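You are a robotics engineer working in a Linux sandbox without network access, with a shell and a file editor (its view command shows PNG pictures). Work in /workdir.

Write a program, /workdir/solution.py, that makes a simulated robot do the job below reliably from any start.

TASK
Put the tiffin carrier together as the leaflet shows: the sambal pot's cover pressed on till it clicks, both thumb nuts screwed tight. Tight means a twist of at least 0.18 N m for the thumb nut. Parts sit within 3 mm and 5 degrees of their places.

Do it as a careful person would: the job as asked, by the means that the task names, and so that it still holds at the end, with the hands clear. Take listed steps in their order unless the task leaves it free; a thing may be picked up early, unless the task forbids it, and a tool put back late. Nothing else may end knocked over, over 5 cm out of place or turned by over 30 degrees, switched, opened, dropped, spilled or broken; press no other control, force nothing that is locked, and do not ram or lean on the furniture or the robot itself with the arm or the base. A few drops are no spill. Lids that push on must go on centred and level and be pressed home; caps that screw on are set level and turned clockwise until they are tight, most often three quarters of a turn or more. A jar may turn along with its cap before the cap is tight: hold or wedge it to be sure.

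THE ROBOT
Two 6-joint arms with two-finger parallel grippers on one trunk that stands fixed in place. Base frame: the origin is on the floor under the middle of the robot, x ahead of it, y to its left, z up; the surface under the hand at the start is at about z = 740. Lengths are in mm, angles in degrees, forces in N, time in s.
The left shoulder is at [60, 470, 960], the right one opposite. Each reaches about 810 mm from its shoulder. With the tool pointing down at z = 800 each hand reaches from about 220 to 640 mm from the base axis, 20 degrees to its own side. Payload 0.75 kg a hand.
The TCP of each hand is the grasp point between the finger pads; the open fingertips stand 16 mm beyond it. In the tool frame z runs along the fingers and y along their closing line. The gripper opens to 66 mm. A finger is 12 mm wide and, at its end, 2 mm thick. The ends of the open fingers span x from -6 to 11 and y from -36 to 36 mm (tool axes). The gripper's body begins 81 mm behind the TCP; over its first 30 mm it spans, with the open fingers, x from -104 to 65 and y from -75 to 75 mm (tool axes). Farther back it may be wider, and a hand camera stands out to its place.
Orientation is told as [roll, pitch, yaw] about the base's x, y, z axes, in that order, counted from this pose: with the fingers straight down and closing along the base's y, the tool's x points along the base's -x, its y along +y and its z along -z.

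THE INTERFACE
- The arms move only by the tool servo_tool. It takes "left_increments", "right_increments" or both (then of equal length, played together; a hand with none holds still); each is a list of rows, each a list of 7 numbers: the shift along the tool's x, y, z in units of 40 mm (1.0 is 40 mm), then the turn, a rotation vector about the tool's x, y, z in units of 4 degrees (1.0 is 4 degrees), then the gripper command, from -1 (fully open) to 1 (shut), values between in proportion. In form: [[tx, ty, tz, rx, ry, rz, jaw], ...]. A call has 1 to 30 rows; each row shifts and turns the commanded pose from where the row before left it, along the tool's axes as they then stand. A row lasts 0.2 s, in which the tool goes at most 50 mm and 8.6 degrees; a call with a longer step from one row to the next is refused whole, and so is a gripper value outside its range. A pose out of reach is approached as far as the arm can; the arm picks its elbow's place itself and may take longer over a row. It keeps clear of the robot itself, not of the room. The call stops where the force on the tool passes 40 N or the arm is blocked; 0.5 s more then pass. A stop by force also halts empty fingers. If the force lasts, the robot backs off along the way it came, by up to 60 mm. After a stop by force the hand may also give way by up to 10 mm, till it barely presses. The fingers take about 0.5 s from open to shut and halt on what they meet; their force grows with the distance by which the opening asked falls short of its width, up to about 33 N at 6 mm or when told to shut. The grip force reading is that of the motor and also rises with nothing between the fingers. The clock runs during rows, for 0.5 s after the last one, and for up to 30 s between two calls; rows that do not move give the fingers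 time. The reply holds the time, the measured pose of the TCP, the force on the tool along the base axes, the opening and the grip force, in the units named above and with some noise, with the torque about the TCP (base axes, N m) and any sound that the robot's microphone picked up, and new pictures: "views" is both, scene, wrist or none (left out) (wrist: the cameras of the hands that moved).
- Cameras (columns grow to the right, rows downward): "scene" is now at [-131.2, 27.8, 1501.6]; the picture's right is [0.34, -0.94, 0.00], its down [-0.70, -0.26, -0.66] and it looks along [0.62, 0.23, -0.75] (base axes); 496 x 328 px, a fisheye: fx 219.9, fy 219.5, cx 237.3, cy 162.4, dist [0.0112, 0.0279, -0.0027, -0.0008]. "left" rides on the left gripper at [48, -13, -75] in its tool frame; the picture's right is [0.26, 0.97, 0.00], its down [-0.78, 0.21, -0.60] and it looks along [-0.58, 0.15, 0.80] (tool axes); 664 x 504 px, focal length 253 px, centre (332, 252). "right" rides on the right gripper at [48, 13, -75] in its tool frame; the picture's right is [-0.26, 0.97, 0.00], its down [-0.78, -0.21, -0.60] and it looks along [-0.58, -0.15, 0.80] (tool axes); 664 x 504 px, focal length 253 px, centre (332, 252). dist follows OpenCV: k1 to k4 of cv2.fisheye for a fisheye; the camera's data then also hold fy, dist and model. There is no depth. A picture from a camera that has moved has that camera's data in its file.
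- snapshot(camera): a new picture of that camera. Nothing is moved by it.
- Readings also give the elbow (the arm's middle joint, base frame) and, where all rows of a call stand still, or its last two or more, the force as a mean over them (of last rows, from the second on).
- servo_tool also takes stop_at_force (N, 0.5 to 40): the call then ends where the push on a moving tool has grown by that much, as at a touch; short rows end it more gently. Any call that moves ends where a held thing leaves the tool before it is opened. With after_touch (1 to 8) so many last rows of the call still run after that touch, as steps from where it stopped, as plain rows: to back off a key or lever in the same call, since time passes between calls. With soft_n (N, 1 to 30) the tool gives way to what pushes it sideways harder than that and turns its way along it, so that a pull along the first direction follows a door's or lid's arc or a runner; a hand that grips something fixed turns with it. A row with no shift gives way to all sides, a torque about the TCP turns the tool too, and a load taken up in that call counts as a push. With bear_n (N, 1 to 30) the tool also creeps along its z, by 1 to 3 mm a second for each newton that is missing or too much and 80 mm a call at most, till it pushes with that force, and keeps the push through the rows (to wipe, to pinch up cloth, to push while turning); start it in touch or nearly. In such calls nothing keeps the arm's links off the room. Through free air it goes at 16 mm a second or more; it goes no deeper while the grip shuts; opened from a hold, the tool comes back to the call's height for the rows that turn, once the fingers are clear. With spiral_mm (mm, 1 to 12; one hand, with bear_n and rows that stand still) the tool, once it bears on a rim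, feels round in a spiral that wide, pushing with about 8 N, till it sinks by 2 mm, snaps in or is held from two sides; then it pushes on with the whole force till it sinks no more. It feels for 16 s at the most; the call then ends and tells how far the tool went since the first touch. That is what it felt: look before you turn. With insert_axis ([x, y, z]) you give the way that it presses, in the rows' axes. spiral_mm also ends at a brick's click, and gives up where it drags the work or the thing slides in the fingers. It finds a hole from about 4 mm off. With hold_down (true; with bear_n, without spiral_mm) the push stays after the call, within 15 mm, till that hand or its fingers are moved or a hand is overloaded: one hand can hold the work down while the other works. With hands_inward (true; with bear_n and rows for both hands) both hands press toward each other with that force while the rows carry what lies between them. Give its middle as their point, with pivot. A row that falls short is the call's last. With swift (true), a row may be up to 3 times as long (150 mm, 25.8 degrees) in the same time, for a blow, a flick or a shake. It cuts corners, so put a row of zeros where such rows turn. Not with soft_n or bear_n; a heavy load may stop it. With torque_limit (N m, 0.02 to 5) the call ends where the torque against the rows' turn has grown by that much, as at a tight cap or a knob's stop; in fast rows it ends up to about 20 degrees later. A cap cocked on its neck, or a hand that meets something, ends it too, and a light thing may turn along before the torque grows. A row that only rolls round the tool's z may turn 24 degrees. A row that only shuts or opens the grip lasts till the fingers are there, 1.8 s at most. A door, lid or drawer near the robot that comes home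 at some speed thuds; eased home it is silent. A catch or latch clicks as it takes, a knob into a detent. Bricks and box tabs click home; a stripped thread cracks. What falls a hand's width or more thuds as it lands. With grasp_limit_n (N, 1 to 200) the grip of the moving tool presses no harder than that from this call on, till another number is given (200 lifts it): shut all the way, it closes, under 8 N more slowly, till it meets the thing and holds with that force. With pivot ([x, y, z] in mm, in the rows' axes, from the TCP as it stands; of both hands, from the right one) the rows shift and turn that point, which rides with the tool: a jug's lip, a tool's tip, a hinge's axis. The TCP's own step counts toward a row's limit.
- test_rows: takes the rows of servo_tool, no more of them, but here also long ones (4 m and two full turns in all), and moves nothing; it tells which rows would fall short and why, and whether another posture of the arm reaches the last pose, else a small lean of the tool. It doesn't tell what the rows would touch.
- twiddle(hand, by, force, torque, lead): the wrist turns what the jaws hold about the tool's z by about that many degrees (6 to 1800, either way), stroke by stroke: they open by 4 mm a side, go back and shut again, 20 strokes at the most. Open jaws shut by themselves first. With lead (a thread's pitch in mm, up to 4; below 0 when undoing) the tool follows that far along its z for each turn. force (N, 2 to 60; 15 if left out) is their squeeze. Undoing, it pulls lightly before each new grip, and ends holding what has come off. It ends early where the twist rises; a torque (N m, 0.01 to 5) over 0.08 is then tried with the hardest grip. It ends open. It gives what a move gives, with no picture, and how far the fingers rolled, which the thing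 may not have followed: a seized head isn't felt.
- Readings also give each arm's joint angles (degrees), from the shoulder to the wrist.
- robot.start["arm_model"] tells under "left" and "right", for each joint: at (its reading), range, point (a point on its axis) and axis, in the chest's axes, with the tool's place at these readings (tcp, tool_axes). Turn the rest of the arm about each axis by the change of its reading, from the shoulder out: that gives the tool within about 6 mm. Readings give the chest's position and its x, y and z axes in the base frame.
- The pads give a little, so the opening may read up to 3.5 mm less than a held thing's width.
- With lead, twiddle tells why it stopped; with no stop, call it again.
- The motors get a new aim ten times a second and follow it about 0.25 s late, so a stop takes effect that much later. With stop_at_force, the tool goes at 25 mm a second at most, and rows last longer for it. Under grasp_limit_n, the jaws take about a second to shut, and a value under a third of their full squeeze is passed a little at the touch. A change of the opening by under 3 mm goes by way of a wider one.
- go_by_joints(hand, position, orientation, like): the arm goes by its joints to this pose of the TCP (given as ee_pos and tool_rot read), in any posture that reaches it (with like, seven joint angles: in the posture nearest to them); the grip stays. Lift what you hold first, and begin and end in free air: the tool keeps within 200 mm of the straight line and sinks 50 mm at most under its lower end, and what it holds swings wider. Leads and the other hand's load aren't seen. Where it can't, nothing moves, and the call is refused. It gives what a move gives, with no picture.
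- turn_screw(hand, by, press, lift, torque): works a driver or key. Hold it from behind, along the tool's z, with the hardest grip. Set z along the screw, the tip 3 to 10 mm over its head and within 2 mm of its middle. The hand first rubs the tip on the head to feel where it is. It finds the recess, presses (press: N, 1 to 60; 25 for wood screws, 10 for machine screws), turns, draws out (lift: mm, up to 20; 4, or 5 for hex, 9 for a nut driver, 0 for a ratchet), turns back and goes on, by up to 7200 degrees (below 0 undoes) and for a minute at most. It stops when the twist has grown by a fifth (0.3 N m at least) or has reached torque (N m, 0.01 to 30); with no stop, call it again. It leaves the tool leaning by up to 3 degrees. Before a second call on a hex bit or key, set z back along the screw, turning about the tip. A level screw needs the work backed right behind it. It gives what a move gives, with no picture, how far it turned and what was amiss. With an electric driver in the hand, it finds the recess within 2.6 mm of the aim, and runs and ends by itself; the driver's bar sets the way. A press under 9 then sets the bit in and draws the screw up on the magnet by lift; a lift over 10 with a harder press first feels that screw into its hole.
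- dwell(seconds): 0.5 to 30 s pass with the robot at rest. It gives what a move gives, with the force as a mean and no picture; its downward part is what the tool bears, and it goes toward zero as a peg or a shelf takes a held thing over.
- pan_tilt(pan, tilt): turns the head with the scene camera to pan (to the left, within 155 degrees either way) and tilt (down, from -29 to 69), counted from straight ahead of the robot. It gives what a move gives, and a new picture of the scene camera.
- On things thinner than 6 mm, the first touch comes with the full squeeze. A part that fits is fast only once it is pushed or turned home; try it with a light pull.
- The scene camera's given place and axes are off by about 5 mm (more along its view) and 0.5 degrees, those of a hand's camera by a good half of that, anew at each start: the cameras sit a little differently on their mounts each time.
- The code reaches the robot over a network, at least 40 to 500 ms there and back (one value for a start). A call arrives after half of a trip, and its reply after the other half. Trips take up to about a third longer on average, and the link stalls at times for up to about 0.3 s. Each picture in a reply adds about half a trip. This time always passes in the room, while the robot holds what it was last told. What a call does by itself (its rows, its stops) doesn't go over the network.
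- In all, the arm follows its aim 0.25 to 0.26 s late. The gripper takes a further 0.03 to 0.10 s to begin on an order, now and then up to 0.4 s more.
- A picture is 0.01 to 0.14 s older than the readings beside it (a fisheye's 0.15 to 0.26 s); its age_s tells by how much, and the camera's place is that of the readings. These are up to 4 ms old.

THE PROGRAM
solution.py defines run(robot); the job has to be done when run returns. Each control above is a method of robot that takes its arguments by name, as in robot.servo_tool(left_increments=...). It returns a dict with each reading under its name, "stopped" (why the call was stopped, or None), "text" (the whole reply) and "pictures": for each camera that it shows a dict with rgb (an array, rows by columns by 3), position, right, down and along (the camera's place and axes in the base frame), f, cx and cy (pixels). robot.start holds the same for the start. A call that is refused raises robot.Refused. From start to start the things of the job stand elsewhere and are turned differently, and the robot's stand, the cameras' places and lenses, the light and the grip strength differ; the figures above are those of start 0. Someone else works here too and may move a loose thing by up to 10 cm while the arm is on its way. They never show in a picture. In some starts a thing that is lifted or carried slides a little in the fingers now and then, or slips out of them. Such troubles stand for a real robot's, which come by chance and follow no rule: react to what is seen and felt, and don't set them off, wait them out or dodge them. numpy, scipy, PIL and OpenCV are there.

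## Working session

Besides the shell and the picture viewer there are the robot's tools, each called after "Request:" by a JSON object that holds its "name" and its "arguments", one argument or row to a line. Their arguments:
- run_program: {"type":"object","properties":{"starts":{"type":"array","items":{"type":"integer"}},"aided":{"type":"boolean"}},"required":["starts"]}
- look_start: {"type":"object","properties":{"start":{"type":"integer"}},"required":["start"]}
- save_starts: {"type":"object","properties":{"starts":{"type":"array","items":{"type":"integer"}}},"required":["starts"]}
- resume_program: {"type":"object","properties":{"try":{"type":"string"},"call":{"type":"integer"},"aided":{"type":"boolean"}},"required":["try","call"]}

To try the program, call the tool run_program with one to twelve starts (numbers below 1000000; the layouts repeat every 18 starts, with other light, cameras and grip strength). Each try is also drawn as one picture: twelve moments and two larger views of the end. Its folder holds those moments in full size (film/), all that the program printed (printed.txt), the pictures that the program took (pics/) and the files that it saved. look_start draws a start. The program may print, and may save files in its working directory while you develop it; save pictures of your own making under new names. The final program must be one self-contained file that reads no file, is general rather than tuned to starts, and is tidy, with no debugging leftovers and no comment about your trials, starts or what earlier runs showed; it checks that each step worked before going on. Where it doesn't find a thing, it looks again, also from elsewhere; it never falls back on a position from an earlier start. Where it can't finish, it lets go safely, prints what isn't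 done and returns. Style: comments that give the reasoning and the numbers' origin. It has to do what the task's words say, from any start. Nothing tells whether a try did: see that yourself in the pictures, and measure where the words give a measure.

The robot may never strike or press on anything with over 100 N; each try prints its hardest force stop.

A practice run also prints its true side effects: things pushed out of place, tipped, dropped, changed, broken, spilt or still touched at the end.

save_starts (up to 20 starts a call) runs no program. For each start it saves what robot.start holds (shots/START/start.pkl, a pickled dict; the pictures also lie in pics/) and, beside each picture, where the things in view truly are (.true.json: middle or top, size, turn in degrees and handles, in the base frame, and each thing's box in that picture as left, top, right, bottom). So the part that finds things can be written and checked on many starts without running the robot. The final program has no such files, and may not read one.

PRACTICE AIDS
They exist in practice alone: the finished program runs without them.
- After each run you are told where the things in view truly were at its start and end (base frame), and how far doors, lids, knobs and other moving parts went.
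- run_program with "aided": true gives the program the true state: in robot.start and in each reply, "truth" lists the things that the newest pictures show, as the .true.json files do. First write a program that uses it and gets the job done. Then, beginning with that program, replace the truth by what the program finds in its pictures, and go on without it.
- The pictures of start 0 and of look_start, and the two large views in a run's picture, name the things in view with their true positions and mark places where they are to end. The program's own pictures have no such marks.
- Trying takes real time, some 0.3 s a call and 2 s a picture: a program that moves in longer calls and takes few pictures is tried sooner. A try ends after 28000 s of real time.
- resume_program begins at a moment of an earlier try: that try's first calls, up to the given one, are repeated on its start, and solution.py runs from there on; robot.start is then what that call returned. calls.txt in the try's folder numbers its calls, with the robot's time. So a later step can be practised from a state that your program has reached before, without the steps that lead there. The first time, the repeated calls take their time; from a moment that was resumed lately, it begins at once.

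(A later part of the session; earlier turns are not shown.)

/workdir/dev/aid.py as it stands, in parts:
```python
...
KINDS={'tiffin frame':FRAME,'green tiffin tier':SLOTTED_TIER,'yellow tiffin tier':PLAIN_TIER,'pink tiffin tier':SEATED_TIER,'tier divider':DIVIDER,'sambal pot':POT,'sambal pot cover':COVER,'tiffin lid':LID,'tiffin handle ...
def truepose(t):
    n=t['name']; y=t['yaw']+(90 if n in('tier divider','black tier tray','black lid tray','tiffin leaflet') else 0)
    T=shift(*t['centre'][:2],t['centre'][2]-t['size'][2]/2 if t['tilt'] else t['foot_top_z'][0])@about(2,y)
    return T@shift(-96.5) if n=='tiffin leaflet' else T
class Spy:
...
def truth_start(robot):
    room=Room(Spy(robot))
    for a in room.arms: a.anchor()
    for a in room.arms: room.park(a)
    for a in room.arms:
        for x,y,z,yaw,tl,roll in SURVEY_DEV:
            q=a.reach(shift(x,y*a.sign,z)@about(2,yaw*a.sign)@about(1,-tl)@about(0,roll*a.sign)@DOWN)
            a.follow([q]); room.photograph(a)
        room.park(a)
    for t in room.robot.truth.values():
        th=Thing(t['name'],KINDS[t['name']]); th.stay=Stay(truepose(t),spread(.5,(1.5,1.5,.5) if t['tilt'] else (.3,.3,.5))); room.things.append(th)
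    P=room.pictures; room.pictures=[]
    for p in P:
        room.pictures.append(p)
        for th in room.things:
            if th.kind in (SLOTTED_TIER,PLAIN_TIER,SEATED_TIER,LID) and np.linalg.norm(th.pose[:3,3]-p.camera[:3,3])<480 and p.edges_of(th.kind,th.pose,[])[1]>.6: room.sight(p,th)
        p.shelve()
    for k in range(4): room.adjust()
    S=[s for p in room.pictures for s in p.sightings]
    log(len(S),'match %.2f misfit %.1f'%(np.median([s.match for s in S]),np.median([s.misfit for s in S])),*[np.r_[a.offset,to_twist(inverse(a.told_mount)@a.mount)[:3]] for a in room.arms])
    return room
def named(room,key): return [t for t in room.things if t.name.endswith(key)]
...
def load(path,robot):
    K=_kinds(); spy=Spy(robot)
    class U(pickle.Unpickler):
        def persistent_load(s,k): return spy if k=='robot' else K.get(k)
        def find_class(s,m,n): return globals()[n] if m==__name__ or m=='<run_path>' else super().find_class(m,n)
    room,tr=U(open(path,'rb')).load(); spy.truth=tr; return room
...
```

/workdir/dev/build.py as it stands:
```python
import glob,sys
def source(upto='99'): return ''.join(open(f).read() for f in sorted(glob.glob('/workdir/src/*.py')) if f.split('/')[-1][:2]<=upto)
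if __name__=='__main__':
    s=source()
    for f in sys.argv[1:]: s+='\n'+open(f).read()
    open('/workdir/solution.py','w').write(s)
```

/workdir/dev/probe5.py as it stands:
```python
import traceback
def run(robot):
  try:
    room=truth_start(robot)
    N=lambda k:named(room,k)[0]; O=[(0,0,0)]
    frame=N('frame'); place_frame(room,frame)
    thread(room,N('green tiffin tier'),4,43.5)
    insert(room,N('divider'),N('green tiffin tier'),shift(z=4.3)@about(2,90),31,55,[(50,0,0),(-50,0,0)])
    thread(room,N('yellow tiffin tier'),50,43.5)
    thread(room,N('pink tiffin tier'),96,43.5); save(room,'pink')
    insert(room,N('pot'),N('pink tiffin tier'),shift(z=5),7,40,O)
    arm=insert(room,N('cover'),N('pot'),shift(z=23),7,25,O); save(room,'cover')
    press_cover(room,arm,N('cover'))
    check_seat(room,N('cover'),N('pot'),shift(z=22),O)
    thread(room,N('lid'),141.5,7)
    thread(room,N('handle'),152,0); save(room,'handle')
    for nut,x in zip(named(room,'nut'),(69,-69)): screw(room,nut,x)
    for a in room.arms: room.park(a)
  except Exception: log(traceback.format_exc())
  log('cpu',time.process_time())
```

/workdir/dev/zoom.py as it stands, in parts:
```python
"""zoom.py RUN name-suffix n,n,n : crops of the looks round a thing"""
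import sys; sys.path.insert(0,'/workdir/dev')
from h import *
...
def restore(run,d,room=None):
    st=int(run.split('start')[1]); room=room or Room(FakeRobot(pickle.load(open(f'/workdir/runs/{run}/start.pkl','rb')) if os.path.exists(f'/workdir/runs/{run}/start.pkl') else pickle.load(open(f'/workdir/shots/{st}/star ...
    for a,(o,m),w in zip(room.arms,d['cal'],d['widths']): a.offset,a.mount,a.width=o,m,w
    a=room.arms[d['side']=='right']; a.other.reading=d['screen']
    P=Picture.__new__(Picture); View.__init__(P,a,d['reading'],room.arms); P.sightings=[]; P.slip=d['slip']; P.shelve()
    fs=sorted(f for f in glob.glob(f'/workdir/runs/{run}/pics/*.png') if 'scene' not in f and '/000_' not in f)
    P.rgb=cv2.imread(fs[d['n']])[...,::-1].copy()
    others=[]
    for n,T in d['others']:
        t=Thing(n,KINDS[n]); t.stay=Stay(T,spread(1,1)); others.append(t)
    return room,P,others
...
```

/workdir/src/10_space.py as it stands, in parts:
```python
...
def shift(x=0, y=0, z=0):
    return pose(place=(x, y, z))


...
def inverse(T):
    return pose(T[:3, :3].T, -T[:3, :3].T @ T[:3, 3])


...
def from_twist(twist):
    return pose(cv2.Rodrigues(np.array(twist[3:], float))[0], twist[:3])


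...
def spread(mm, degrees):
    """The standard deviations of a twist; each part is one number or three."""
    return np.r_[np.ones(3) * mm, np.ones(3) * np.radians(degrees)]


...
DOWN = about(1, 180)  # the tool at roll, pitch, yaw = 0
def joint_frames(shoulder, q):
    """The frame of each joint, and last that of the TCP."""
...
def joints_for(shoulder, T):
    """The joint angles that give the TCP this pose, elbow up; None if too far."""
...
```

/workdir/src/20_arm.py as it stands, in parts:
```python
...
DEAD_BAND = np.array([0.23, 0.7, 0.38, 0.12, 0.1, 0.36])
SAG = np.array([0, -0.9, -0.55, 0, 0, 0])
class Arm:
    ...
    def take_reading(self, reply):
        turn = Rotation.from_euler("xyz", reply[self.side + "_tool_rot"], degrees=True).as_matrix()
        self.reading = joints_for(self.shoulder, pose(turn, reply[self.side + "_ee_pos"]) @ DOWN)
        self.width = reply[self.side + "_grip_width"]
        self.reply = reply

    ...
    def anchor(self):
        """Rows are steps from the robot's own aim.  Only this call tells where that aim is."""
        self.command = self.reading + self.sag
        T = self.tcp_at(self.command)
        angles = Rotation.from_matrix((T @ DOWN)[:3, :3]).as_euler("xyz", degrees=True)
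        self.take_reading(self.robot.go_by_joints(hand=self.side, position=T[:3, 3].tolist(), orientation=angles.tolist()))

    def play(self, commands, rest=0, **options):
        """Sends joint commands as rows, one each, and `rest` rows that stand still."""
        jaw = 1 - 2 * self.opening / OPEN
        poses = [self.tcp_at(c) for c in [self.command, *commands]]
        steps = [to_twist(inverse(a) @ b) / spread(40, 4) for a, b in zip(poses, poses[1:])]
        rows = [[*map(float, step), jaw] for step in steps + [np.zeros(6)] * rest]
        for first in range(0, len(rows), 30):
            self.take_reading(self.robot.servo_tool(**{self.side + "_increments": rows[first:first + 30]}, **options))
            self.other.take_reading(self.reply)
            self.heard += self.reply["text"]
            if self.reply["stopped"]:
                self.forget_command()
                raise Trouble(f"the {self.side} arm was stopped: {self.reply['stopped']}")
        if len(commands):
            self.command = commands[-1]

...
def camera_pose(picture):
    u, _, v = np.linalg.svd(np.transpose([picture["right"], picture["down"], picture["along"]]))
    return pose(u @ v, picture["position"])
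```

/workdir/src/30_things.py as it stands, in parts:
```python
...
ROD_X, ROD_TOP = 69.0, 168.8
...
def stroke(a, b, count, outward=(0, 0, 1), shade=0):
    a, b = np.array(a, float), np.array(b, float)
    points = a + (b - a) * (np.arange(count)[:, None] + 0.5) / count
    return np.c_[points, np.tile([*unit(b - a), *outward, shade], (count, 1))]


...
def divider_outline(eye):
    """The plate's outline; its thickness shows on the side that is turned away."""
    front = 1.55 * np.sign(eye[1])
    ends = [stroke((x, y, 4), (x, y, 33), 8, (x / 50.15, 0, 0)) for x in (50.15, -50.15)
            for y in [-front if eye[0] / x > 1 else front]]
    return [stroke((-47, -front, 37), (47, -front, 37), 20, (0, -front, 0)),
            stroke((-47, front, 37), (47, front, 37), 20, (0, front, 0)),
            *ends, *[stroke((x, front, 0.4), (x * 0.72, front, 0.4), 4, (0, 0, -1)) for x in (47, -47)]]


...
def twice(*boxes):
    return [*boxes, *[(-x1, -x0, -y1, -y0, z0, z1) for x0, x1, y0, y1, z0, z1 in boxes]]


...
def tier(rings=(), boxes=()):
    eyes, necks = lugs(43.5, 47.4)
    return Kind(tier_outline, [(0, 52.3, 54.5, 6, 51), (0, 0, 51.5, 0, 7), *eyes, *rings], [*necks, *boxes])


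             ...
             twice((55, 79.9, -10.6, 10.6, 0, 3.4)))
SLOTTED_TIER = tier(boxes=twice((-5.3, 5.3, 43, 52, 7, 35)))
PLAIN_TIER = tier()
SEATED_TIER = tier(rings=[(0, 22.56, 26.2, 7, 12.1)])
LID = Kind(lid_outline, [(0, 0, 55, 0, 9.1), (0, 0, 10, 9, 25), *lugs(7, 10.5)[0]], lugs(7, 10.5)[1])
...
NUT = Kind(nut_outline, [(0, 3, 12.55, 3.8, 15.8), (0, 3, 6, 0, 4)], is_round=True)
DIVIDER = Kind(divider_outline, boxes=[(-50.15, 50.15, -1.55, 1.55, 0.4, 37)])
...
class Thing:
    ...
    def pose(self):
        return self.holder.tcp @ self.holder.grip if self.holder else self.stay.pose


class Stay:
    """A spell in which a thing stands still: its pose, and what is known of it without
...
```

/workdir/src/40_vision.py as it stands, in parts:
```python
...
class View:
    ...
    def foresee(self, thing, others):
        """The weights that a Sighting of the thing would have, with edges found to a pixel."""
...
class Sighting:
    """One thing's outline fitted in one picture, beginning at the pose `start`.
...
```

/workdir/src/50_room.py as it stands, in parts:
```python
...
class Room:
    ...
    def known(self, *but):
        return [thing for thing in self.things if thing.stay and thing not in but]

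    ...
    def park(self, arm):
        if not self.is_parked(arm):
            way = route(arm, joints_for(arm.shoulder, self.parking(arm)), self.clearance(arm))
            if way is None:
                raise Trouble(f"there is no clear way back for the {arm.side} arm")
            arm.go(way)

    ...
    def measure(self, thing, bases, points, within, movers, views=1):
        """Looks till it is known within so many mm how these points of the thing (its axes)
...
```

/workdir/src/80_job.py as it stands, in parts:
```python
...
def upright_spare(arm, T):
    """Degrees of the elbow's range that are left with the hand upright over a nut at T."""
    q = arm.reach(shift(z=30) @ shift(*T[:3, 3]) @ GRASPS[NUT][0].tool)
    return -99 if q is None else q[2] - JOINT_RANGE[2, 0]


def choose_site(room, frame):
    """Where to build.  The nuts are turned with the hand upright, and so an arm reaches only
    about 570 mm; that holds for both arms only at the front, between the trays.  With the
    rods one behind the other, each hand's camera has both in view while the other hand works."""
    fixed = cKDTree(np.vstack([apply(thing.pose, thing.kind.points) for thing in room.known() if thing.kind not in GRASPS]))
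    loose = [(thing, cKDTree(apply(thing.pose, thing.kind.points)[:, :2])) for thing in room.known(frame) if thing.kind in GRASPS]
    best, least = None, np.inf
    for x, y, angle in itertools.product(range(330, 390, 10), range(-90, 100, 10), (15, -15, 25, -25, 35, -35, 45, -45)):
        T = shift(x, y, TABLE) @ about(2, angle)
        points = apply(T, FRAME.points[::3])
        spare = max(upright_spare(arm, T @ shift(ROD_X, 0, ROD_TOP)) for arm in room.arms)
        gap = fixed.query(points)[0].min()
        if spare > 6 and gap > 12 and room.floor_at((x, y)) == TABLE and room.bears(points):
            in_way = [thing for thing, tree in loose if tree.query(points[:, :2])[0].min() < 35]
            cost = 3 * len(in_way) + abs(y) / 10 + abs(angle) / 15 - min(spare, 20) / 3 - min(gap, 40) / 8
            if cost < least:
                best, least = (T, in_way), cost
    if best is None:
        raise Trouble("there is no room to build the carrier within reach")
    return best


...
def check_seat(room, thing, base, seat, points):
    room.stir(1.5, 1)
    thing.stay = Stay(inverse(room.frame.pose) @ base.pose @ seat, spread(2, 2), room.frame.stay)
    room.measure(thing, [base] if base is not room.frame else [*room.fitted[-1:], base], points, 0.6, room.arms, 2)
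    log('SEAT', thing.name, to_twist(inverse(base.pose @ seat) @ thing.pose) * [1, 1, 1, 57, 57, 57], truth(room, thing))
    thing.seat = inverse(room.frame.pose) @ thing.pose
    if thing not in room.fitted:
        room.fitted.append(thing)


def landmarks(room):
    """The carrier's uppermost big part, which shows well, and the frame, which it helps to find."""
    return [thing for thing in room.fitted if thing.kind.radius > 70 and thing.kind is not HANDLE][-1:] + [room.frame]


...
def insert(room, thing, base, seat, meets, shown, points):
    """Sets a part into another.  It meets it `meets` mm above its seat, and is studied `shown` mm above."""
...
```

View /tmp/m.png

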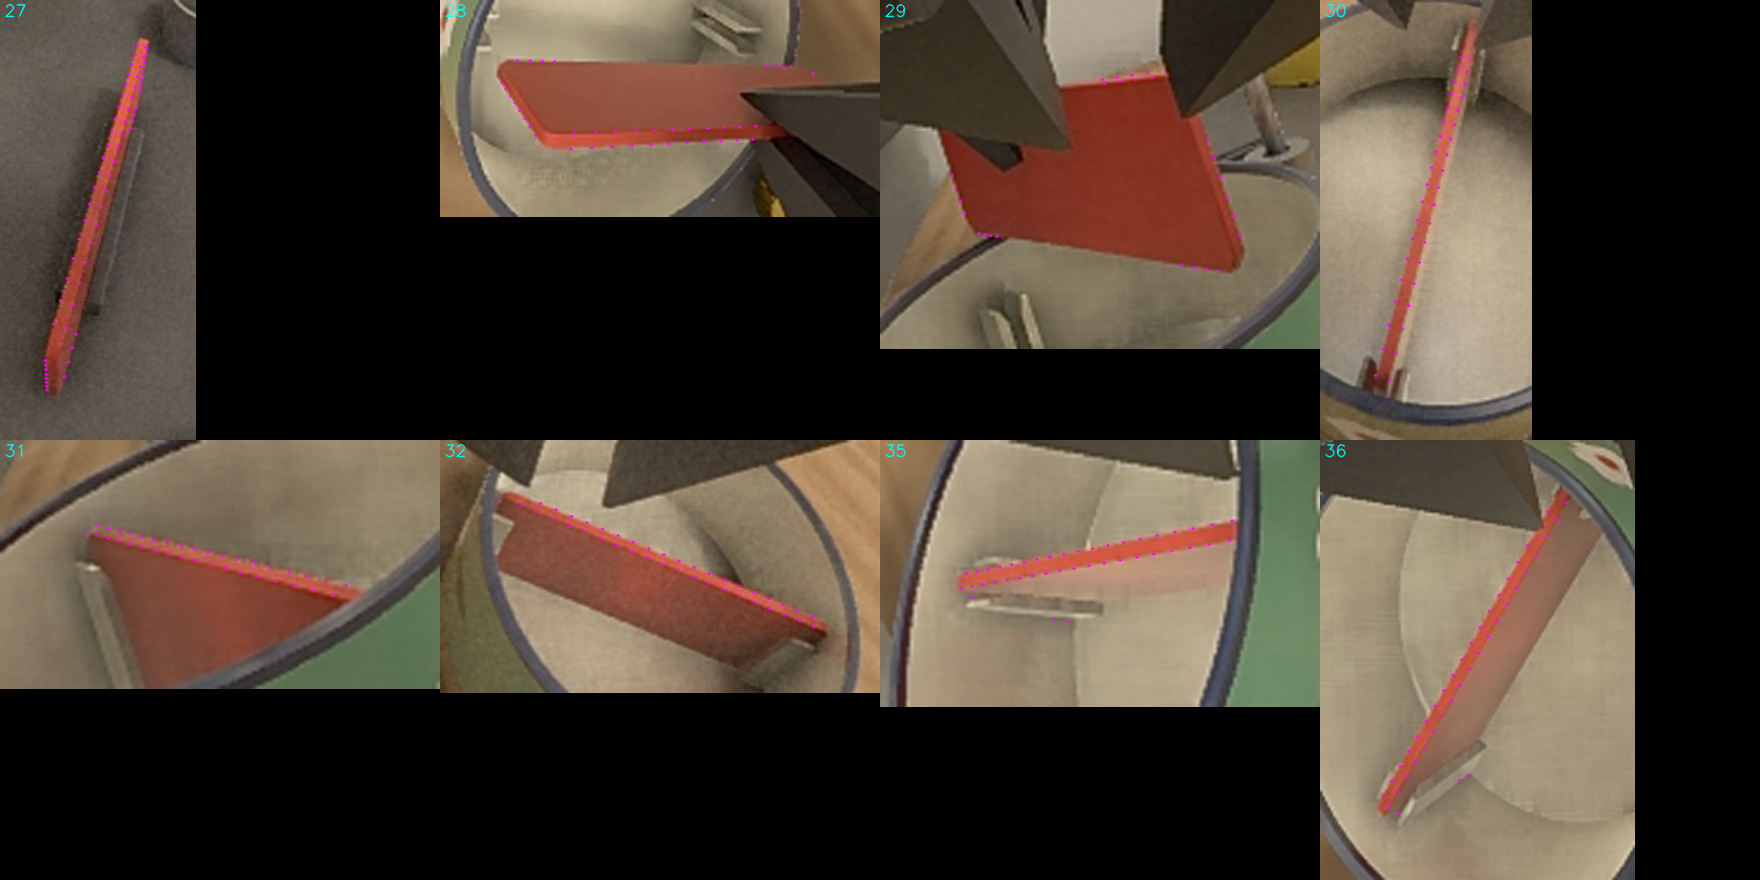

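```bash
cd /workdir; python3 - <<'EOF'
p='src/30_things.py'; s=open(p).read()
s=s.replace("*ends, *[stroke((x, front, 0.4), (x * 0.72, front, 0.4), 4, (0, 0, -1)) for x in (47, -47)]]","stroke((-47, front, 0.4), (47, front, 0.4), 16, (0, 0, -1)), *ends]")
s=s.replace("(0, 0, 51.5, 0, 7), *eyes","(0, 0, 51.5, 0, 4), *eyes").replace("twice((-5.3, 5.3, 43, 52, 7, 35))","twice((-5.3, 5.3, 43, 52, 4, 35))").replace("(0, 22.56, 26.2, 7, 12.1)","(0, 22.56, 26.2, 4, 12.1)").replace("(0, 52.3, 54.5, 6, 51)","(0, 52.3, 54.5, 4, 51)")
open(p,'w').write(s)
p='src/80_job.py'; s=open(p).read()
s=s.replace("room.measure(thing, [base] if base is not room.frame else [*room.fitted[-1:], base], points, 0.6, room.arms, 2)","room.measure(thing, [base] if base is not room.frame else landmarks(room), points, 1.0, room.arms, 2)")
s=s.replace("spread(2, 2), room.frame.stay)","spread((0.6 if thing.kind is DIVIDER else 2, 2, 2), 1.5), room.frame.stay)")
open(p,'w').write(s)
EOF
cat > dev/dry.py <<'EOF'
"""dry.py probe layouts : kinematic dry run, perfect arm, synthetic sightings"""
import sys,os,pickle,time; sys.path.insert(0,'/workdir/dev')
os.environ['OPENBLAS_NUM_THREADS']='1'
import build
os.makedirs('/tmp/dry%d'%os.getpid(),exist_ok=True); os.chdir('/tmp/dry%d'%os.getpid())
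exec(build.source()+open('/workdir/dev/aid.py').read()+open('/workdir/'+sys.argv[1]).read())
LAY=pickle.load(open('/tmp/layouts.pkl','rb'))
class Fake:
    class Refused(Exception): pass
    def __init__(s,start):
        s.start=start; s.r={k:v for k,v in start.items() if k!='pictures'}; s.r.update(stopped=None,text='',truth=[]); s.T={}; s.rows=0; s.calls=0
        for side in('left','right'): s.T[side]=pose(Rotation.from_euler('xyz',start[side+'_tool_rot'],degrees=True).as_matrix(),start[side+'_ee_pos'])@DOWN
        s.mount={k:inverse(s.T[k])@camera_pose(start['pictures'][k]) for k in s.T}; s.read=dict(s.T)
    def reply(s,side):
        sh=np.array([60.,470*(1 if side=='left' else -1),960]); q=joints_for(sh,s.T[side])
        if q is not None: s.read[side]=joint_frames(sh,q-SAG)[-1]
        T=s.read[side]; s.r[side+'_ee_pos']=T[:3,3].tolist(); s.r[side+'_tool_rot']=Rotation.from_matrix((T@DOWN)[:3,:3]).as_euler('xyz',degrees=True).tolist(); s.calls+=1
        return dict(s.r)
    def servo_tool(s,**k):
        side='left' if 'left_increments' in k else 'right'
        for r in k[side+'_increments']:
            assert np.linalg.norm(r[:3])<=1.25 and (np.linalg.norm(r[3:6])<=2.15 or (np.abs(r[:5]).max()<1e-6 and abs(r[5])<=6)),r
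            s.T[side]=s.T[side]@from_twist(np.array(r[:6])*spread(40,4)); s.rows+=1
        s.r[side+'_grip_width']=max((1-r[6])*33,WIDTH[0] if r[6]>.99 else 0)
        return s.reply(side)
    def go_by_joints(s,hand,position,orientation):
        s.T[hand]=pose(Rotation.from_euler('xyz',orientation,degrees=True).as_matrix(),position)@DOWN; return s.reply(hand)
    def twiddle(s,hand,**k): return dict(s.reply(hand),stopped='twist')
    def snapshot(s,camera):
        C=s.read[camera]@s.mount[camera]; return dict(pictures={camera:dict(rgb=np.zeros((4,4,3),np.uint8),position=C[:3,3],right=C[:3,0],down=C[:3,1],along=C[:3,2])})
DEAD_BAND*=0; WIDTH=[0]
_pick=pick
def pick(room,arm,thing,grasp): WIDTH[0]=grasp.width; return _pick(room,arm,thing,grasp)
def best_sighting(picture,kind,guess,doubt,others,rng):
    s=Sighting.__new__(Sighting); t=Thing('',kind); t.stay=Stay(guess,spread(1,1)); s.weights=picture.foresee(t,others); s.target=np.zeros(6); s.pose=guess; s.seen=inverse(picture.camera)@guess
    s.match=s.merit=s.share=float(s.weights.any()); s.misfit=s.stay=None; return s
keep=record=save=lambda *a:None
truth=lambda *a:''
def truth_start(robot):
    room=Room(Spy(robot))
    for a in room.arms: a.anchor()
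    for t in LAY[st]:
        th=Thing(t['name'],KINDS[t['name']]); th.stay=Stay(truepose(t),spread(.5,.5)); room.things.append(th)
    for a in room.arms: room.park(a)
    return room
CALIBRATION_DOUBT=CALIBRATION_DOUBT/15
for st in map(int,sys.argv[2].split(',')):
    LOG=open(f'/tmp/dry_{st}.txt','w'); t=time.time(); R=Fake(pickle.load(open(f'/workdir/shots/{st}/start.pkl','rb'))); run(R); L=open(f'/tmp/dry_{st}.txt').read().split('\n')
    print(st,'%.0fs'%(time.time()-t),R.calls,'calls',[l for l in L if l.startswith(('site','aside'))],[l.strip()[:110] for l in L if 'Error' in l or 'Trouble:' in l or ', in run' in l],flush=True)
EOF
(python3 dev/dry.py dev/probe5.py 0,1 & python3 dev/dry.py dev/probe5.py 2,4; wait)
```

```text
0 61s 194 calls ['site [330.   0. 740.] 35.0 []'] ['File "<string>", line 1618, in run', 'Trouble: the sambal pot is not to be seen where it should be']
2 69s 217 calls ["site [330.   0. 740.] 35.0 ['pink tiffin tier']", 'aside pink tiffin tier [ 490. -220.  744.] right'] ['File "<string>", line 1618, in run', 'Trouble: the sambal pot is not to be seen where it should be']
1 62s 212 calls ["site [350.   0. 740.] -45.0 ['sambal pot']", 'aside sambal pot [450. 240. 744.] left'] ['File "<string>", line 1618, in run', 'Trouble: the sambal pot is not to be seen where it should be']
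4 57s 199 calls ['site [330.   0. 740.] 35.0 []'] ['File "<string>", line 1618, in run', 'Trouble: the sambal pot is not to be seen where it should be']
```

```bash
cd /workdir; tail -42 /tmp/dry_0.txt | cut -c1-160
```

```text
   look 53 left sambal pot match 1.00 share 1.00 [0. 0. 0. 0. 0. 0.] sd 0.8
   look 53 left sambal pot cover match 1.00 share 1.00 [0. 0. 0. 0. 0. 0.] sd 0.7
  measured blur 0.32  
   settled [-0.   -0.   -0.01 -0.    0.    0.  ]
   entered [ 0.49  1.08  6.92  0.67 -0.3   0.  ]
   in hand at [-1.02 -0.6   0.08 -0.37  0.63 -0.  ] False
   view right blur 3.13 -> 2.19 stays
   look 54 right sambal pot match 0.00 share 0.00  sd 2.5
   look 54 right sambal pot match 0.00 share 0.00  sd 2.5
   look 54 right sambal pot cover match 1.00 share 1.00 [0. 0. 0. 0. 0. 0.] sd 4.2
   view left blur 2.04 -> 2.03 stays
   look 55 left sambal pot match 0.00 share 0.00  sd 2.2
   look 55 left sambal pot match 0.00 share 0.00  sd 2.2
   look 55 left sambal pot cover match 1.00 share 1.00 [0. 0. 0. 0. 0. 0.] sd 1.3
   view left blur 2.01 -> 2.34 moves
   look 56 left sambal pot match 0.00 share 0.00  sd 2.2
   look 56 left sambal pot match 0.00 share 0.00  sd 2.2
   look 56 left sambal pot cover match 1.00 share 1.00 [0. 0. 0. 0. 0. 0.] sd 1.0
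   view right blur 2.00 -> 2.33 moves
   look 57 right sambal pot match 0.00 share 0.00  sd 2.2
   look 57 right sambal pot match 0.00 share 0.00  sd 2.2
   look 57 right sambal pot cover match 1.00 share 1.00 [0. 0. 0. 0. 0. 0.] sd 1.0
   view left blur 1.99 -> 2.34 moves
   look 58 left sambal pot match 0.00 share 0.00  sd 2.2
   look 58 left sambal pot match 0.00 share 0.00  sd 2.2
   look 58 left sambal pot cover match 1.00 share 1.00 [0. 0. 0. 0. 0. 0.] sd 1.0
   view left blur 1.99 -> 2.31 moves
   look 59 left sambal pot match 0.00 share 0.00  sd 2.2
   look 59 left sambal pot match 0.00 share 0.00  sd 2.2
   look 59 left sambal pot cover match 1.00 share 1.00 [0. 0. 0. 0. 0. 0.] sd 1.0
   view right blur 1.99 -> 2.33 moves
   look 60 right sambal pot match 0.00 share 0.00  sd 2.2
   look 60 right sambal pot match 0.00 share 0.00  sd 2.2
   look 60 right sambal pot cover match 1.00 share 1.00 [0. 0. 0. 0. 0. 0.] sd 0.9
Traceback (most recent call last):
  File "<string>", line 1618, in run
  File "<string>", line 1474, in insert
  File "<string>", line 1422, in check_seat
  File "<string>", line 1133, in measure
Trouble: the sambal pot is not to be seen where it should be

cpu 60.717833343
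```

```bash
cd /workdir; python3 - <<'EOF'
p='src/80_job.py'; s=open(p).read()
s=s.replace("room.measure(thing, [base] if base is not room.frame else landmarks(room), points, 1.0, room.arms, 2)","room.measure(thing, landmarks(room)[:2 if base is room.frame else 1], points, 1.0, room.arms, 2)")
open(p,'w').write(s)
EOF
(python3 dev/dry.py dev/probe5.py 0,1 & python3 dev/dry.py dev/probe5.py 2,4; wait); grep -v "look" /tmp/dry_0.txt | tail -70 | cut -c1-160
```

```text
2 117s 288 calls ["site [330.   0. 740.] 35.0 ['pink tiffin tier']", 'aside pink tiffin tier [ 490. -220.  744.] right'] ['File "<string>", line 1623, in run', 'Trouble: there is no place to move the thumb nut to']
0 224s 292 calls ['site [330.   0. 740.] 35.0 []'] ['File "<string>", line 1623, in run', 'Trouble: there is no place to move the thumb nut to']
1 143s 350 calls ["site [350.   0. 740.] -45.0 ['sambal pot']", 'aside sambal pot [450. 240. 744.] left'] []
4 333s 301 calls ['site [330.   0. 740.] 35.0 []'] ['File "<string>", line 1623, in run', 'Trouble: there is no place to move the thumb nut to']
   view left blur 0.42 -> 0.47 moves
   settled [-0.   -0.   -0.01 -0.    0.    0.  ]
   entered [ 0.41  0.7   7.98  0.73 -0.42  0.  ]
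   view left blur 2.89 -> 1.02 stays
   view left blur 0.95 -> 0.76 moves
   view right blur 0.59 -> 0.56 stays
   view left blur 0.53 -> 0.56 moves
  measured blur 0.44  
   EYES [-0.74 -0.35 -8.91 -0.73 -0.34 -7.06]
   lower [ 0.   -0.    2.68 -0.   -0.    0.  ] [-0.6, -0.1, 0.4] 20
   view right blur 3.63 -> 0.69 stays
   view left blur 0.64 -> 0.43 stays
  measured blur 0.41  
SEAT tiffin lid [0. 0. 0. 0. 0. 0.] 
fetch tiffin handle right [ 0.  0. 40.] 1.25
pick tiffin handle right miss [ 0.  0. -0.  0.  0.  0.] [ 12.  51. -28.   7.  53. -26.]
   width 17.6 0.1
   view left blur 5.65 -> 1.19 moves
   view left blur 0.84 -> 0.70 moves
   view right blur 0.53 -> 0.53 stays
   view left blur 0.50 -> 0.52 moves
   view left blur 0.43 -> 0.45 moves
   view left blur 0.37 -> 0.40 moves
  measured blur 0.34  
   settled [ 0.    0.    1.52  0.12 -0.06 -0.  ]
   entered [ 0.32  0.61  7.98  0.72 -0.37 -0.  ]
   view left blur 3.04 -> 1.04 stays
   view left blur 0.90 -> 0.74 moves
   view right blur 0.56 -> 0.55 stays
  measured blur 0.49  
   EYES [-0.61 -0.32 -8.85 -0.6  -0.31 -7.1 ]
   lower [ 0.    0.    4.26  0.09 -0.04 -0.  ] [-0.6, -0.1, 0.4] 17.6
   view left blur 3.62 -> 0.92 stays
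   view right blur 0.85 -> 0.75 stays
  measured blur 0.59  
SEAT tiffin handle [0. 0. 0. 0. 0. 0.] 
fetch thumb nut left [ 0.  0. 11.] 0.0
pick thumb nut left miss [-0.    0.   -0.55 -0.13 -0.12  0.  ] [-48.  30.  19.  -0.  41. -49.]
   width 25 0.0
   view right blur 3.89 -> 2.29 moves
   view left blur 1.80 -> 1.08 stays
   view right blur 0.74 -> 0.76 moves
   view right blur 0.63 -> 0.67 moves
   view right blur 0.56 -> 0.61 moves
   view right blur 0.51 -> 0.56 moves
   view right blur 0.46 -> 0.52 moves
   settled [-0.    0.   -0.01  0.    0.   -0.  ]
   entered [ 0.23 -0.54  5.99 -0.57 -0.24 -0.  ]
   view right blur 2.54 -> 1.44 stays
   view left blur 1.28 -> 1.06 stays
   view right blur 0.73 -> 0.79 moves
   view right blur 0.65 -> 0.69 moves
   view right blur 0.56 -> 0.61 moves
   view right blur 0.52 -> 0.58 moves
   NUT at [-0.13 -0.57 -5.99 -0.6   0.13  0.  ] [-67.  45. -44.   0.  90.  78.]
twist 
[ 0.13 -0.32  5.99 -0.01 -0.   -0.  ] [-67.  45. -44.   0.  90.  78.]
 
   view left blur 3.00 -> 1.17 moves
   view right blur 0.92 -> 0.58 stays
  measured blur 0.55  
SEAT thumb nut [0. 0. 0. 0. 0. 0.] 
Traceback (most recent call last):
  File "<string>", line 1623, in run
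  File "<string>", line 1500, in screw
  File "<string>", line 1363, in fetch
  File "<string>", line 1354, in set_aside
Trouble: there is no place to move the thumb nut to

cpu 221.63110003
```

```bash
cd /workdir; python3 - <<'EOF'
p='src/80_job.py'; s=open(p).read()
s=s.replace('''def choose_site(room, frame):''','''def pairing(room, T, nuts, rods):
    """Which nut goes on which rod (its x) of a frame at T, so that the arm which gets at the
    nut best has most to spare at the rod.  Returns that spare and the pairs."""
    def spare(nut, x):
        far = [np.linalg.norm(nut.pose[:2, 3] - arm.shoulder[:2]) for arm in room.arms]
        return max(upright_spare(arm, T @ shift(x, 0, ROD_TOP)) for arm, mm in zip(room.arms, far) if mm <= max(min(far), 580))
    orders = [list(zip(order, rods)) for order in itertools.permutations(nuts)]
    return max(((min(spare(*pair) for pair in pairs), pairs) for pairs in orders), key=lambda found: found[0])


def choose_site(room, frame):''')
s=s.replace("        spare = max(upright_spare(arm, T @ shift(ROD_X, 0, ROD_TOP)) for arm in room.arms)\n","        spare, _ = pairing(room, T, [thing for thing in room.known() if thing.kind is NUT], (ROD_X, -ROD_X))\n")
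open(p,'w').write(s)
p='dev/probe5.py'; s=open(p).read()
s=s.replace("zip(named(room,'nut'),(69,-69))","pairing(room,frame.pose,named(room,'nut'),(69,-69))[1]")
open(p,'w').write(s)
EOF
python3 dev/build.py dev/aid.py dev/probe5.py; (timeout 280 python3 dev/dry.py dev/probe5.py 0 & timeout 280 python3 dev/dry.py dev/probe5.py 2; wait)
```

```text
0 131s 325 calls ['site [330.   0. 740.] 35.0 []'] []
2 140s 363 calls ["site [330. -10. 740.] -25.000000000000004 ['pink tiffin tier']", 'aside pink tiffin tier [ 490. -220.  744.] right', 'aside thumb nut [ 450. -200.  744.] right'] []
```

Request:
{"name": "run_program", "arguments": {
  "starts": [0,1,2,4],
  "aided": true
}}

```text
start 0: the program ran to its end; ended at 650 s after 351 calls; force stops 0; side effects: tiffin cover is still touched; picture: runs/012_start0/film.png
truly, at the start (base frame, mm): tiffin frame middle [485.0, -21.0, 824.0], turned -161.0 degrees; green tiffin tier middle [394.0, 317.0, 770.0], turned 161.0 degrees; yellow tiffin tier middle [583.0, 332.0, 770.0], turned 177.0 degrees; pink tiffin tier middle [445.0, -245.0, 769.0], turned 180.0 degrees; tier divider middle [423.0, 204.0, 762.0], turned -88.0 degrees; sambal pot middle [555.0, 179.0, 759.0], turned 168.0 degrees; tiffin lid middle [445.0, -405.0, 757.0], turned 180.0 degrees; tiffin handle middle [637.0, -333.0, 769.0], turned 34.0 degrees; sambal pot cover middle [628.0, -93.0, 746.0], turned 173.0 degrees; thumb nut middle [328.0, 175.0, 748.0], turned 121.0 degrees; thumb nut middle [313.0, -237.0, 748.0], turned -114.0 degrees; black tier tray middle [490.0, 286.0, 747.0], turned -88.0 degrees
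truly, at the end (base frame, mm): tiffin frame middle [339.0, 0.0, 824.0], turned -145.0 degrees; green tiffin tier middle [339.0, 0.0, 770.0], turned 35.0 degrees; yellow tiffin tier middle [339.0, 0.0, 816.0], turned -146.0 degrees; pink tiffin tier middle [339.0, 1.0, 862.0], turned -145.0 degrees; sambal pot middle [340.0, 2.0, 856.0], turned -38.0 degrees; tiffin lid middle [445.0, -405.0, 757.0], turned 180.0 degrees; tiffin handle middle [637.0, -333.0, 769.0], turned 34.0 degrees; sambal pot cover middle [343.0, 4.0, 873.0], turned 178.0 degrees; thumb nut middle [328.0, 175.0, 748.0], turned 121.0 degrees; thumb nut middle [313.0, -237.0, 748.0], turned -114.0 degrees; black tier tray middle [492.0, 287.0, 747.0], turned -88.0 degrees; black lid tray middle [500.0, -330.0, 745.0], turned -90.0 degrees; tiffin leaflet middle [780.0, -40.0, 873.0], turned -90.0 degrees

start 1: the program ran to its end; ended at 695 s after 324 calls; force stops 0; side effects: tiffin cover is still touched; picture: runs/012_start1/film.png
truly, at the start (base frame, mm): tiffin frame middle [489.0, -38.0, 824.0], turned 142.0 degrees; green tiffin tier middle [390.0, 331.0, 769.0], turned 83.0 degrees; yellow tiffin tier middle [532.0, 315.0, 769.0], turned -89.0 degrees; pink tiffin tier middle [395.0, -245.0, 769.0], turned -180.0 degrees; tier divider middle [391.0, 173.0, 762.0], turned -89.0 degrees; sambal pot middle [307.0, 37.0, 755.0], turned -161.0 degrees; tiffin lid middle [362.0, -401.0, 757.0], turned -173.0 degrees; tiffin handle middle [616.0, -328.0, 769.0], turned 34.0 degrees; sambal pot cover middle [315.0, -112.0, 746.0], turned 137.0 degrees; thumb nut middle [624.0, 302.0, 748.0], turned -134.0 degrees; thumb nut middle [277.0, -218.0, 748.0],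 turned 0.0 degrees; black lid tray middle [450.0, -330.0, 745.0], turned -90.0 degrees; tiffin leaflet middle [730.0, -40.0, 873.0], turned -90.0 degrees; black tier tray middle [460.0, 254.0, 747.0], turned -89.0 degrees
truly, at the end (base frame, mm): tiffin frame middle [351.0, -3.0, 824.0], turned 136.0 degrees; green tiffin tier middle [352.0, -3.0, 770.0], turned 136.0 degrees; yellow tiffin tier middle [352.0, -3.0, 816.0], turned 136.0 degrees; pink tiffin tier middle [352.0, -3.0, 862.0], turned -44.0 degrees; sambal pot middle [353.0, -2.0, 856.0], turned 20.0 degrees; tiffin lid middle [362.0, -401.0, 757.0], turned -173.0 degrees; tiffin handle middle [616.0, -328.0, 769.0], turned 34.0 degrees; sambal pot cover middle [353.0, -2.0, 869.0], turned -2.0 degrees; thumb nut middle [277.0, -218.0, 748.0], turned 0.0 degrees; black tier tray middle [460.0, 254.0, 747.0], turned -89.0 degrees; black lid tray middle [450.0, -330.0, 745.0], turned -90.0 degrees; tiffin leaflet middle [730.0, -40.0, 873.0], turned -90.0 degrees

start 2: the program ran to its end; ended at 642 s after 375 calls; force stops 0; side effects: tiffin cover is still touched; picture: runs/012_start2/film.png
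truly, at the start (base frame, mm): tiffin frame middle [496.0, 44.0, 824.0], turned -92.0 degrees; green tiffin tier middle [391.0, 407.0, 769.0], turned -90.0 degrees; yellow tiffin tier middle [555.0, 368.0, 769.0], turned 167.0 degrees; pink tiffin tier middle [332.0, 46.0, 765.0], turned 120.0 degrees; tier divider middle [394.0, 267.0, 762.0], turned -90.0 degrees; sambal pot middle [341.0, 218.0, 759.0], turned 177.0 degrees; tiffin lid middle [438.0, -351.0, 757.0], turned -179.0 degrees; tiffin handle middle [682.0, -347.0, 766.0], turned -86.0 degrees; sambal pot cover middle [608.0, -338.0, 750.0], turned -127.0 degrees; thumb nut middle [624.0, -39.0, 748.0], turned -26.0 degrees; thumb nut middle [361.0, -207.0, 752.0], turned 92.0 degrees; black tier tray middle [464.0, 347.0, 747.0], turned -90.0 degrees; black lid tray middle [492.0, -275.0, 745.0], turned -89.0 degrees
truly, at the end (base frame, mm): tiffin frame middle [331.0, -8.0, 824.0], turned -24.0 degrees; green tiffin tier middle [331.0, -9.0, 770.0], turned 156.0 degrees; yellow tiffin tier middle [331.0, -9.0, 816.0], turned 156.0 degrees; pink tiffin tier middle [330.0, -8.0, 862.0], turned 155.0 degrees; sambal pot middle [330.0, -7.0, 856.0], turned -84.0 degrees; tiffin lid middle [438.0, -351.0, 757.0], turned -179.0 degrees; tiffin handle middle [682.0, -347.0, 766.0], turned -86.0 degrees; sambal pot cover middle [330.0, -7.0, 870.0], turned -146.0 degrees; thumb nut middle [624.0, -39.0, 748.0], turned -26.0 degrees; thumb nut middle [361.0, -207.0, 752.0], turned 92.0 degrees; black tier tray middle [464.0, 347.0, 747.0], turned -90.0 degrees; black lid tray middle [492.0, -275.0, 745.0], turned -89.0 degrees; tiffin leaflet middle [780.0, -4.0, 873.0], turned -86.0 degrees

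start 4: the program ran to its end; ended at 291 s after 175 calls; force stops 0; side effects: none; picture: runs/012_start4/film.png
truly, at the start (base frame, mm): tiffin frame middle [431.0, -37.0, 824.0], turned -75.0 degrees; green tiffin tier middle [364.0, 316.0, 769.0], turned -82.0 degrees; yellow tiffin tier middle [507.0, 315.0, 769.0], turned 100.0 degrees; pink tiffin tier middle [403.0, -237.0, 769.0], turned 178.0 degrees; tier divider middle [386.0, 178.0, 762.0], turned -82.0 degrees; sambal pot middle [485.0, 166.0, 759.0], turned 35.0 degrees; tiffin lid middle [438.0, -416.0, 757.0], turned 70.0 degrees; tiffin handle middle [604.0, -440.0, 769.0], turned 137.0 degrees; sambal pot cover middle [581.0, -197.0, 750.0], turned 160.0 degrees; thumb nut middle [329.0, 130.0, 752.0], turned 94.0 degrees; thumb nut middle [323.0, -106.0, 748.0], turned 155.0 degrees; black lid tray middle [456.0, -324.0, 745.0], turned -92.0 degrees; tiffin leaflet middle [731.0, -53.0, 873.0], turned -91.0 degrees; black tier tray middle [445.0, 267.0, 747.0], turned -82.0 degrees
truly, at the end (base frame, mm): tiffin frame middle [333.0, -2.0, 824.0], turned -145.0 degrees; green tiffin tier middle [333.0, -4.0, 770.0], turned 35.0 degrees; yellow tiffin tier middle [426.0, 281.0, 769.0], turned 101.0 degrees; pink tiffin tier middle [403.0, -237.0, 769.0], turned 178.0 degrees; tier divider middle [334.0, -5.0, 768.0], turned -145.0 degrees; sambal pot middle [484.0, 166.0, 759.0], turned 35.0 degrees; tiffin lid middle [438.0, -416.0, 757.0], turned 70.0 degrees; tiffin handle middle [604.0, -440.0, 769.0], turned 137.0 degrees; sambal pot cover middle [581.0, -197.0, 750.0], turned 160.0 degrees; thumb nut middle [329.0, 130.0, 752.0], turned 94.0 degrees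; thumb nut middle [323.0, -106.0, 748.0], turned 155.0 degrees; black tier tray middle [445.0, 267.0, 747.0], turned -82.0 degrees; black lid tray middle [456.0, -324.0, 745.0], turned -92.0 degrees; tiffin leaflet middle [731.0, -53.0, 873.0], turned -91.0 degrees
```

```bash
cd /workdir; for s in 0 1 2; do echo == $s; sed -n '/SAVED pink/,$p' runs/012_start$s/log.txt | grep -v "^   look\|^   view\|^    \|^  File" | cut -c1-215; done; tail -4 runs/012_start4/log.txt
```

```text
== 0
SAVED pink call 241
fetch sambal pot left [ 0.  0. 24.] 0.0
pick sambal pot left miss [ 1.35 -0.79  1.3  -0.19 -0.53  0.05] [-31.  61. -45.  -0.  75.  86.]
   width 42.5 32.3
  measured blur 0.31 true [337.0, 2.0, 891.0] yaw -41.0 tilt 1 | est [338.6  -1.5 892.7] yaw 35.8 tilt 0.8 true [339.0, 0.0, 862.0] yaw -145.0 tilt 0 | est [338.6  -3.3 862. ] yaw -145.3 tilt 0.3
   settled [-0.34 -0.32  2.5  -0.07  0.05  0.1 ]
   entered [ 0.16 -0.28  5.46 -0.29 -0.12  0.07]
   lower [-0.86  1.02 -1.35  0.07  0.23 -0.04] [5.6, -8.0, 7.0] 42.5
   lower [-0.75  1.02 -1.5   0.46  0.37  0.14] [6.8, -10.0, 7.3] 42.5
   in hand at [ 0.03 -1.26  1.51 -0.8  -0.28 -0.15] False
  measured blur 0.30 true [339.0, 0.0, 857.0] yaw -43.0 tilt 0 | est [338.   -3.9 856.5] yaw 34.4 tilt 0.6 true [338.0, 0.0, 862.0] yaw -145.0 tilt 0 | est [337.5  -3.3 861.5] yaw -145.7 tilt 0.4
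SEAT sambal pot [ 0.41 -0.78  0.56 -0.21 -0.92  0.03] true [339.0, 0.0, 857.0] yaw -43.0 tilt 0 | est [338.   -3.9 856.5] yaw 34.4 tilt 0.6
fetch sambal pot cover right [0. 0. 5.] 2.5
pick sambal pot cover right miss [ 0.34  1.05 -0.51  0.33 -0.11  0.13] [ 32.  64. -43.   4.  40.  -8.]
   width 49.3 32.6
  measured blur 0.37 true [340.0, -2.0, 892.0] yaw 169.0 tilt 1 | est [339.   -4.3 893.3] yaw 34.3 tilt 0.9 true [339.0, 0.0, 857.0] yaw -43.0 tilt 0 | est [337.2  -2.7 856.5] yaw 34.2 tilt 0.8
   settled [ 0.58 -0.35  0.04  0.12 -0.07 -0.19]
   entered [-1.68 -1.9  -1.3  -0.16  0.54 -0.05]
   lower [-3.76 -3.72 -7.52 -0.8   1.31 -0.43] [1.0, 1.7, 9.7] 49.3
   lower [-4.23 -3.16 -6.61 -0.94  1.23 -0.13] [1.1, -0.3, 7.5] 49.3
   in hand at [ 5.21  0.24  6.66  0.11 -2.09  0.13] False
  measured blur 0.17 true [342.0, 3.0, 875.0] yaw 168.0 tilt 9 | est [340.3  -0.7 873.5] yaw 34.1 tilt 9.3 true [339.0, 1.0, 862.0] yaw -145.0 tilt 0 | est [337.1  -2.5 860.5] yaw -145.8 tilt 0.7
SEAT sambal pot cover [ 2.82  0.21  3.94 -0.75 10.   -0.03] true [342.0, 3.0, 875.0] yaw 168.0 tilt 9 | est [340.3  -0.7 873.5] yaw 34.1 tilt 9.3
SAVED cover call 340
press 5 [-1.4  -1.42 -1.14 -0.01  0.01 -0.  ] [1.7, 1.9, 10.6] False
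press 10 [-2.43 -2.01 -0.89 -0.01  0.02  0.  ] [-0.2, 0.1, 12.2] False
press 15 [-3.4  -3.33 -0.5  -0.02  0.02 -0.01] [-0.5, 0.4, 17.1] False
press 20 [-5.01 -3.97 -0.13 -0.03  0.03 -0.  ] [-3.2, -6.3, 18.0] False
press 25 [-6.09 -5.58  0.36 -0.03  0.04 -0.01] [-0.1, -0.2, 20.6] False
press 30 [-7.61 -6.23  0.42 -0.04  0.05 -0.  ] [-5.7, -9.8, 21.0] False
Traceback (most recent call last):
Refused: row 1 steps farther than a row can; nothing moved

cpu 77.471280827
== 1
SAVED pink call 231
fetch sambal pot left [ 0.  0. 24.] 0.0
pick sambal pot left miss [ 0.34 -0.71  1.12 -0.05 -0.05 -0.11] [-31.  36.   4.   1.  50. -61.]
   width 42.4 32.9
  measured blur 0.21 true [352.0, -4.0, 897.0] yaw 14.0 tilt 0 | est [349.1  -3.5 896.2] yaw 27.2 tilt 0.3 true [351.0, -4.0, 862.0] yaw -45.0 tilt 0 | est [348.7  -3.  860.5] yaw 134.8 tilt 0.5
   settled [ 0.22 -0.46  1.45 -0.19 -0.15 -0.15]
   entered [-0.2  -0.36  5.54 -0.48 -0.42 -0.13]
   lower [-0.67  1.56 -1.14  0.3  -0.2   0.18] [3.5, -6.8, 1.6] 42.4
   lower [-0.77  1.77 -1.04  0.25  0.12 -0.21] [5.2, -6.8, 7.2] 42.4
   in hand at [-0.2  -1.91  1.04 -0.24  0.54  0.21] False
  measured blur 0.23 true [352.0, -5.0, 857.0] yaw 18.0 tilt 0 | est [349.3  -3.9 855.9] yaw 30.0 tilt 0.3 true [351.0, -4.0, 862.0] yaw -45.0 tilt 0 | est [348.7  -3.2 860.8] yaw 135.0 tilt 0.7
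SEAT sambal pot [-0.03 -0.96  0.56 -0.1   0.42 -0.02] true [352.0, -5.0, 857.0] yaw 18.0 tilt 0 | est [349.3  -3.9 855.9] yaw 30.0 tilt 0.3
fetch sambal pot cover right [0. 0. 5.] 1.25
pick sambal pot cover right miss [-0.42 -0.2   0.12  0.3   0.1   0.07] [48. 34. 14. 22. 40. 89.]
   width 48.8 33.2
   settled [0.05 0.22 0.61 0.24 0.14 0.23]
   entered [-0.54 -1.48 -0.15  0.09  0.11  0.28]
   lower [-1.2  -2.43 -7.62 -0.57  0.6   0.09] [-2.4, -1.9, 5.5] 48.8
   lower [-1.33 -2.94 -7.41 -0.6   0.35 -0.79] [-3.2, -4.8, 9.6] 48.8
   in hand at [-0.46 -3.18  7.42 -0.72  0.68  0.79] False
  measured blur 0.23 true [353.0, -2.0, 874.0] yaw 3.0 tilt 11 | est [351.3  -1.1 873.7] yaw 165.3 tilt 11.4 true [351.0, -4.0, 862.0] yaw -44.0 tilt 0 | est [349.8  -3.2 861.1] yaw 135.0 tilt 0.8
SEAT sambal pot cover [-0.28 -1.85  4.55 11.56 -0.49  0.29] true [353.0, -2.0, 874.0] yaw 3.0 tilt 11 | est [351.3  -1.1 873.7] yaw 165.3 tilt 11.4
SAVED cover call 312
press 5 [-0.4  -0.7  -3.14 -0.01  0.   -0.01] [2.0, 4.7, 12.1] False
press 10 [-0.66 -1.18 -3.11 -0.02  0.01  0.01] [1.7, -1.0, 14.1] False
press 15 [-0.9  -1.6  -2.32 -0.02  0.01 -0.  ] [0.6, 1.8, 18.5] False
press 20 [-1.08 -2.    3.59 -0.02  0.01  0.  ] [-0.3, -0.8, 17.0] False
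press 25 [-1.16 -2.37  3.63 -0.03  0.02 -0.  ] [-6.5, -11.4, 18.1] False
press 30 [-1.22 -2.48  3.48 -0.03  0.02  0.  ] [-3.9, -5.5, 22.6] False
Traceback (most recent call last):
Refused: row 1 steps farther than a row can; nothing moved

cpu 81.09315148
== 2
SAVED pink call 281
fetch sambal pot left [ 0.  0. 24.] 0.0
pick sambal pot left miss [-0.2  -0.03 -0.12 -0.04  0.18 -0.11] [-42.  25.  24.   0.  40.  80.]
   width 42.6 19.7
  measured blur 0.22 true [329.0, -8.0, 898.0] yaw -84.0 tilt 0 | est [329.9  -9.3 897.4] yaw -24.8 tilt 0.3 true [330.0, -9.0, 862.0] yaw 155.0 tilt 0 | est [330.2  -8.7 861.2] yaw 155.2 tilt 0.3
   settled [ 0.5  -0.23  1.55 -0.15 -0.3  -0.03]
   entered [ 0.61 -0.42  5.16 -0.31 -0.35  0.  ]
   lower [ 0.03  0.75 -0.36  0.3   0.04  0.04] [7.0, -10.8, 5.0] 42.6
   in hand at [ 0.28 -0.69  0.36 -0.03 -0.29 -0.04] False
  measured blur 0.25 true [329.0, -8.0, 857.0] yaw -83.0 tilt 0 | est [329.4  -7.6 856.2] yaw -24.8 tilt 0.7 true [330.0, -8.0, 862.0] yaw 155.0 tilt 0 | est [329.5  -8.2 861.3] yaw 155.2 tilt 0.2
SEAT sambal pot [-0.16  0.42  0.33 -0.41 -0.64  0.05] true [329.0, -8.0, 857.0] yaw -83.0 tilt 0 | est [329.4  -7.6 856.2] yaw -24.8 tilt 0.7
fetch sambal pot cover right [0. 0. 5.] 0.0
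pick sambal pot cover right miss [ 0.52  0.38 -0.93  0.27 -0.04 -0.09] [ 13.  58. -37.  -0.  69.  20.]
   width 49.1 19.7
  measured blur 0.35 true [331.0, -8.0, 895.0] yaw -144.0 tilt 1 | est [330.8  -7.9 895.1] yaw -23.3 tilt 1.1 true [329.0, -8.0, 857.0] yaw -83.0 tilt 0 | est [329.2  -7.3 856.5] yaw -24.8 tilt 1.0
   settled [-0.24 -0.1   2.27  0.11  0.11 -0.15]
   entered [ 1.15  1.11  6.62  0.54 -0.27 -0.09]
   in hand at [-0.57 -1.5   0.37  0.12  0.65  0.1 ] False
  measured blur 0.27 true [329.0, -8.0, 871.0] yaw -146.0 tilt 0 | est [329.1  -7.8 870.5] yaw -24.7 tilt 1.0 true [330.0, -8.0, 862.0] yaw 155.0 tilt 0 | est [330.1  -8.4 861.2] yaw 155.2 tilt 0.6
SEAT sambal pot cover [-0.72 -0.38  1.14 -0.38  0.83  0.04] true [329.0, -8.0, 871.0] yaw -146.0 tilt 0 | est [329.1  -7.8 870.5] yaw -24.7 tilt 1.0
SAVED cover call 363
press 5 [ 0.39 -1.06 -0.61 -0.01  0.01  0.  ] [2.8, 6.3, 11.7] False
press 10 [ 0.03 -1.58 -0.62 -0.02  0.01  0.  ] [3.3, 4.5, 13.9] False
press 15 [-0.45 -2.55 -0.71 -0.02  0.01  0.  ] [-1.3, -1.6, 18.1] False
press 20 [-0.73 -2.73 -0.73 -0.02  0.02  0.01] [-7.0, -11.3, 18.7] False
press 25 [-1.36 -3.16 -0.61 -0.03  0.01  0.  ] [-3.3, -5.0, 25.2] False
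press 30 [-1.64 -3.58 -0.74 -0.04  0.02 -0.  ] [-6.9, -11.3, 27.0] False
Traceback (most recent call last):
Refused: row 1 steps farther than a row can; nothing moved

cpu 76.347238524
    raise Trouble(f"the {thing.name if thing not in seen else pair[-1].name} is not to be seen where it should be")
<run_path>.Trouble: the yellow tiffin tier is not to be seen where it should be

cpu 35.392061321
```

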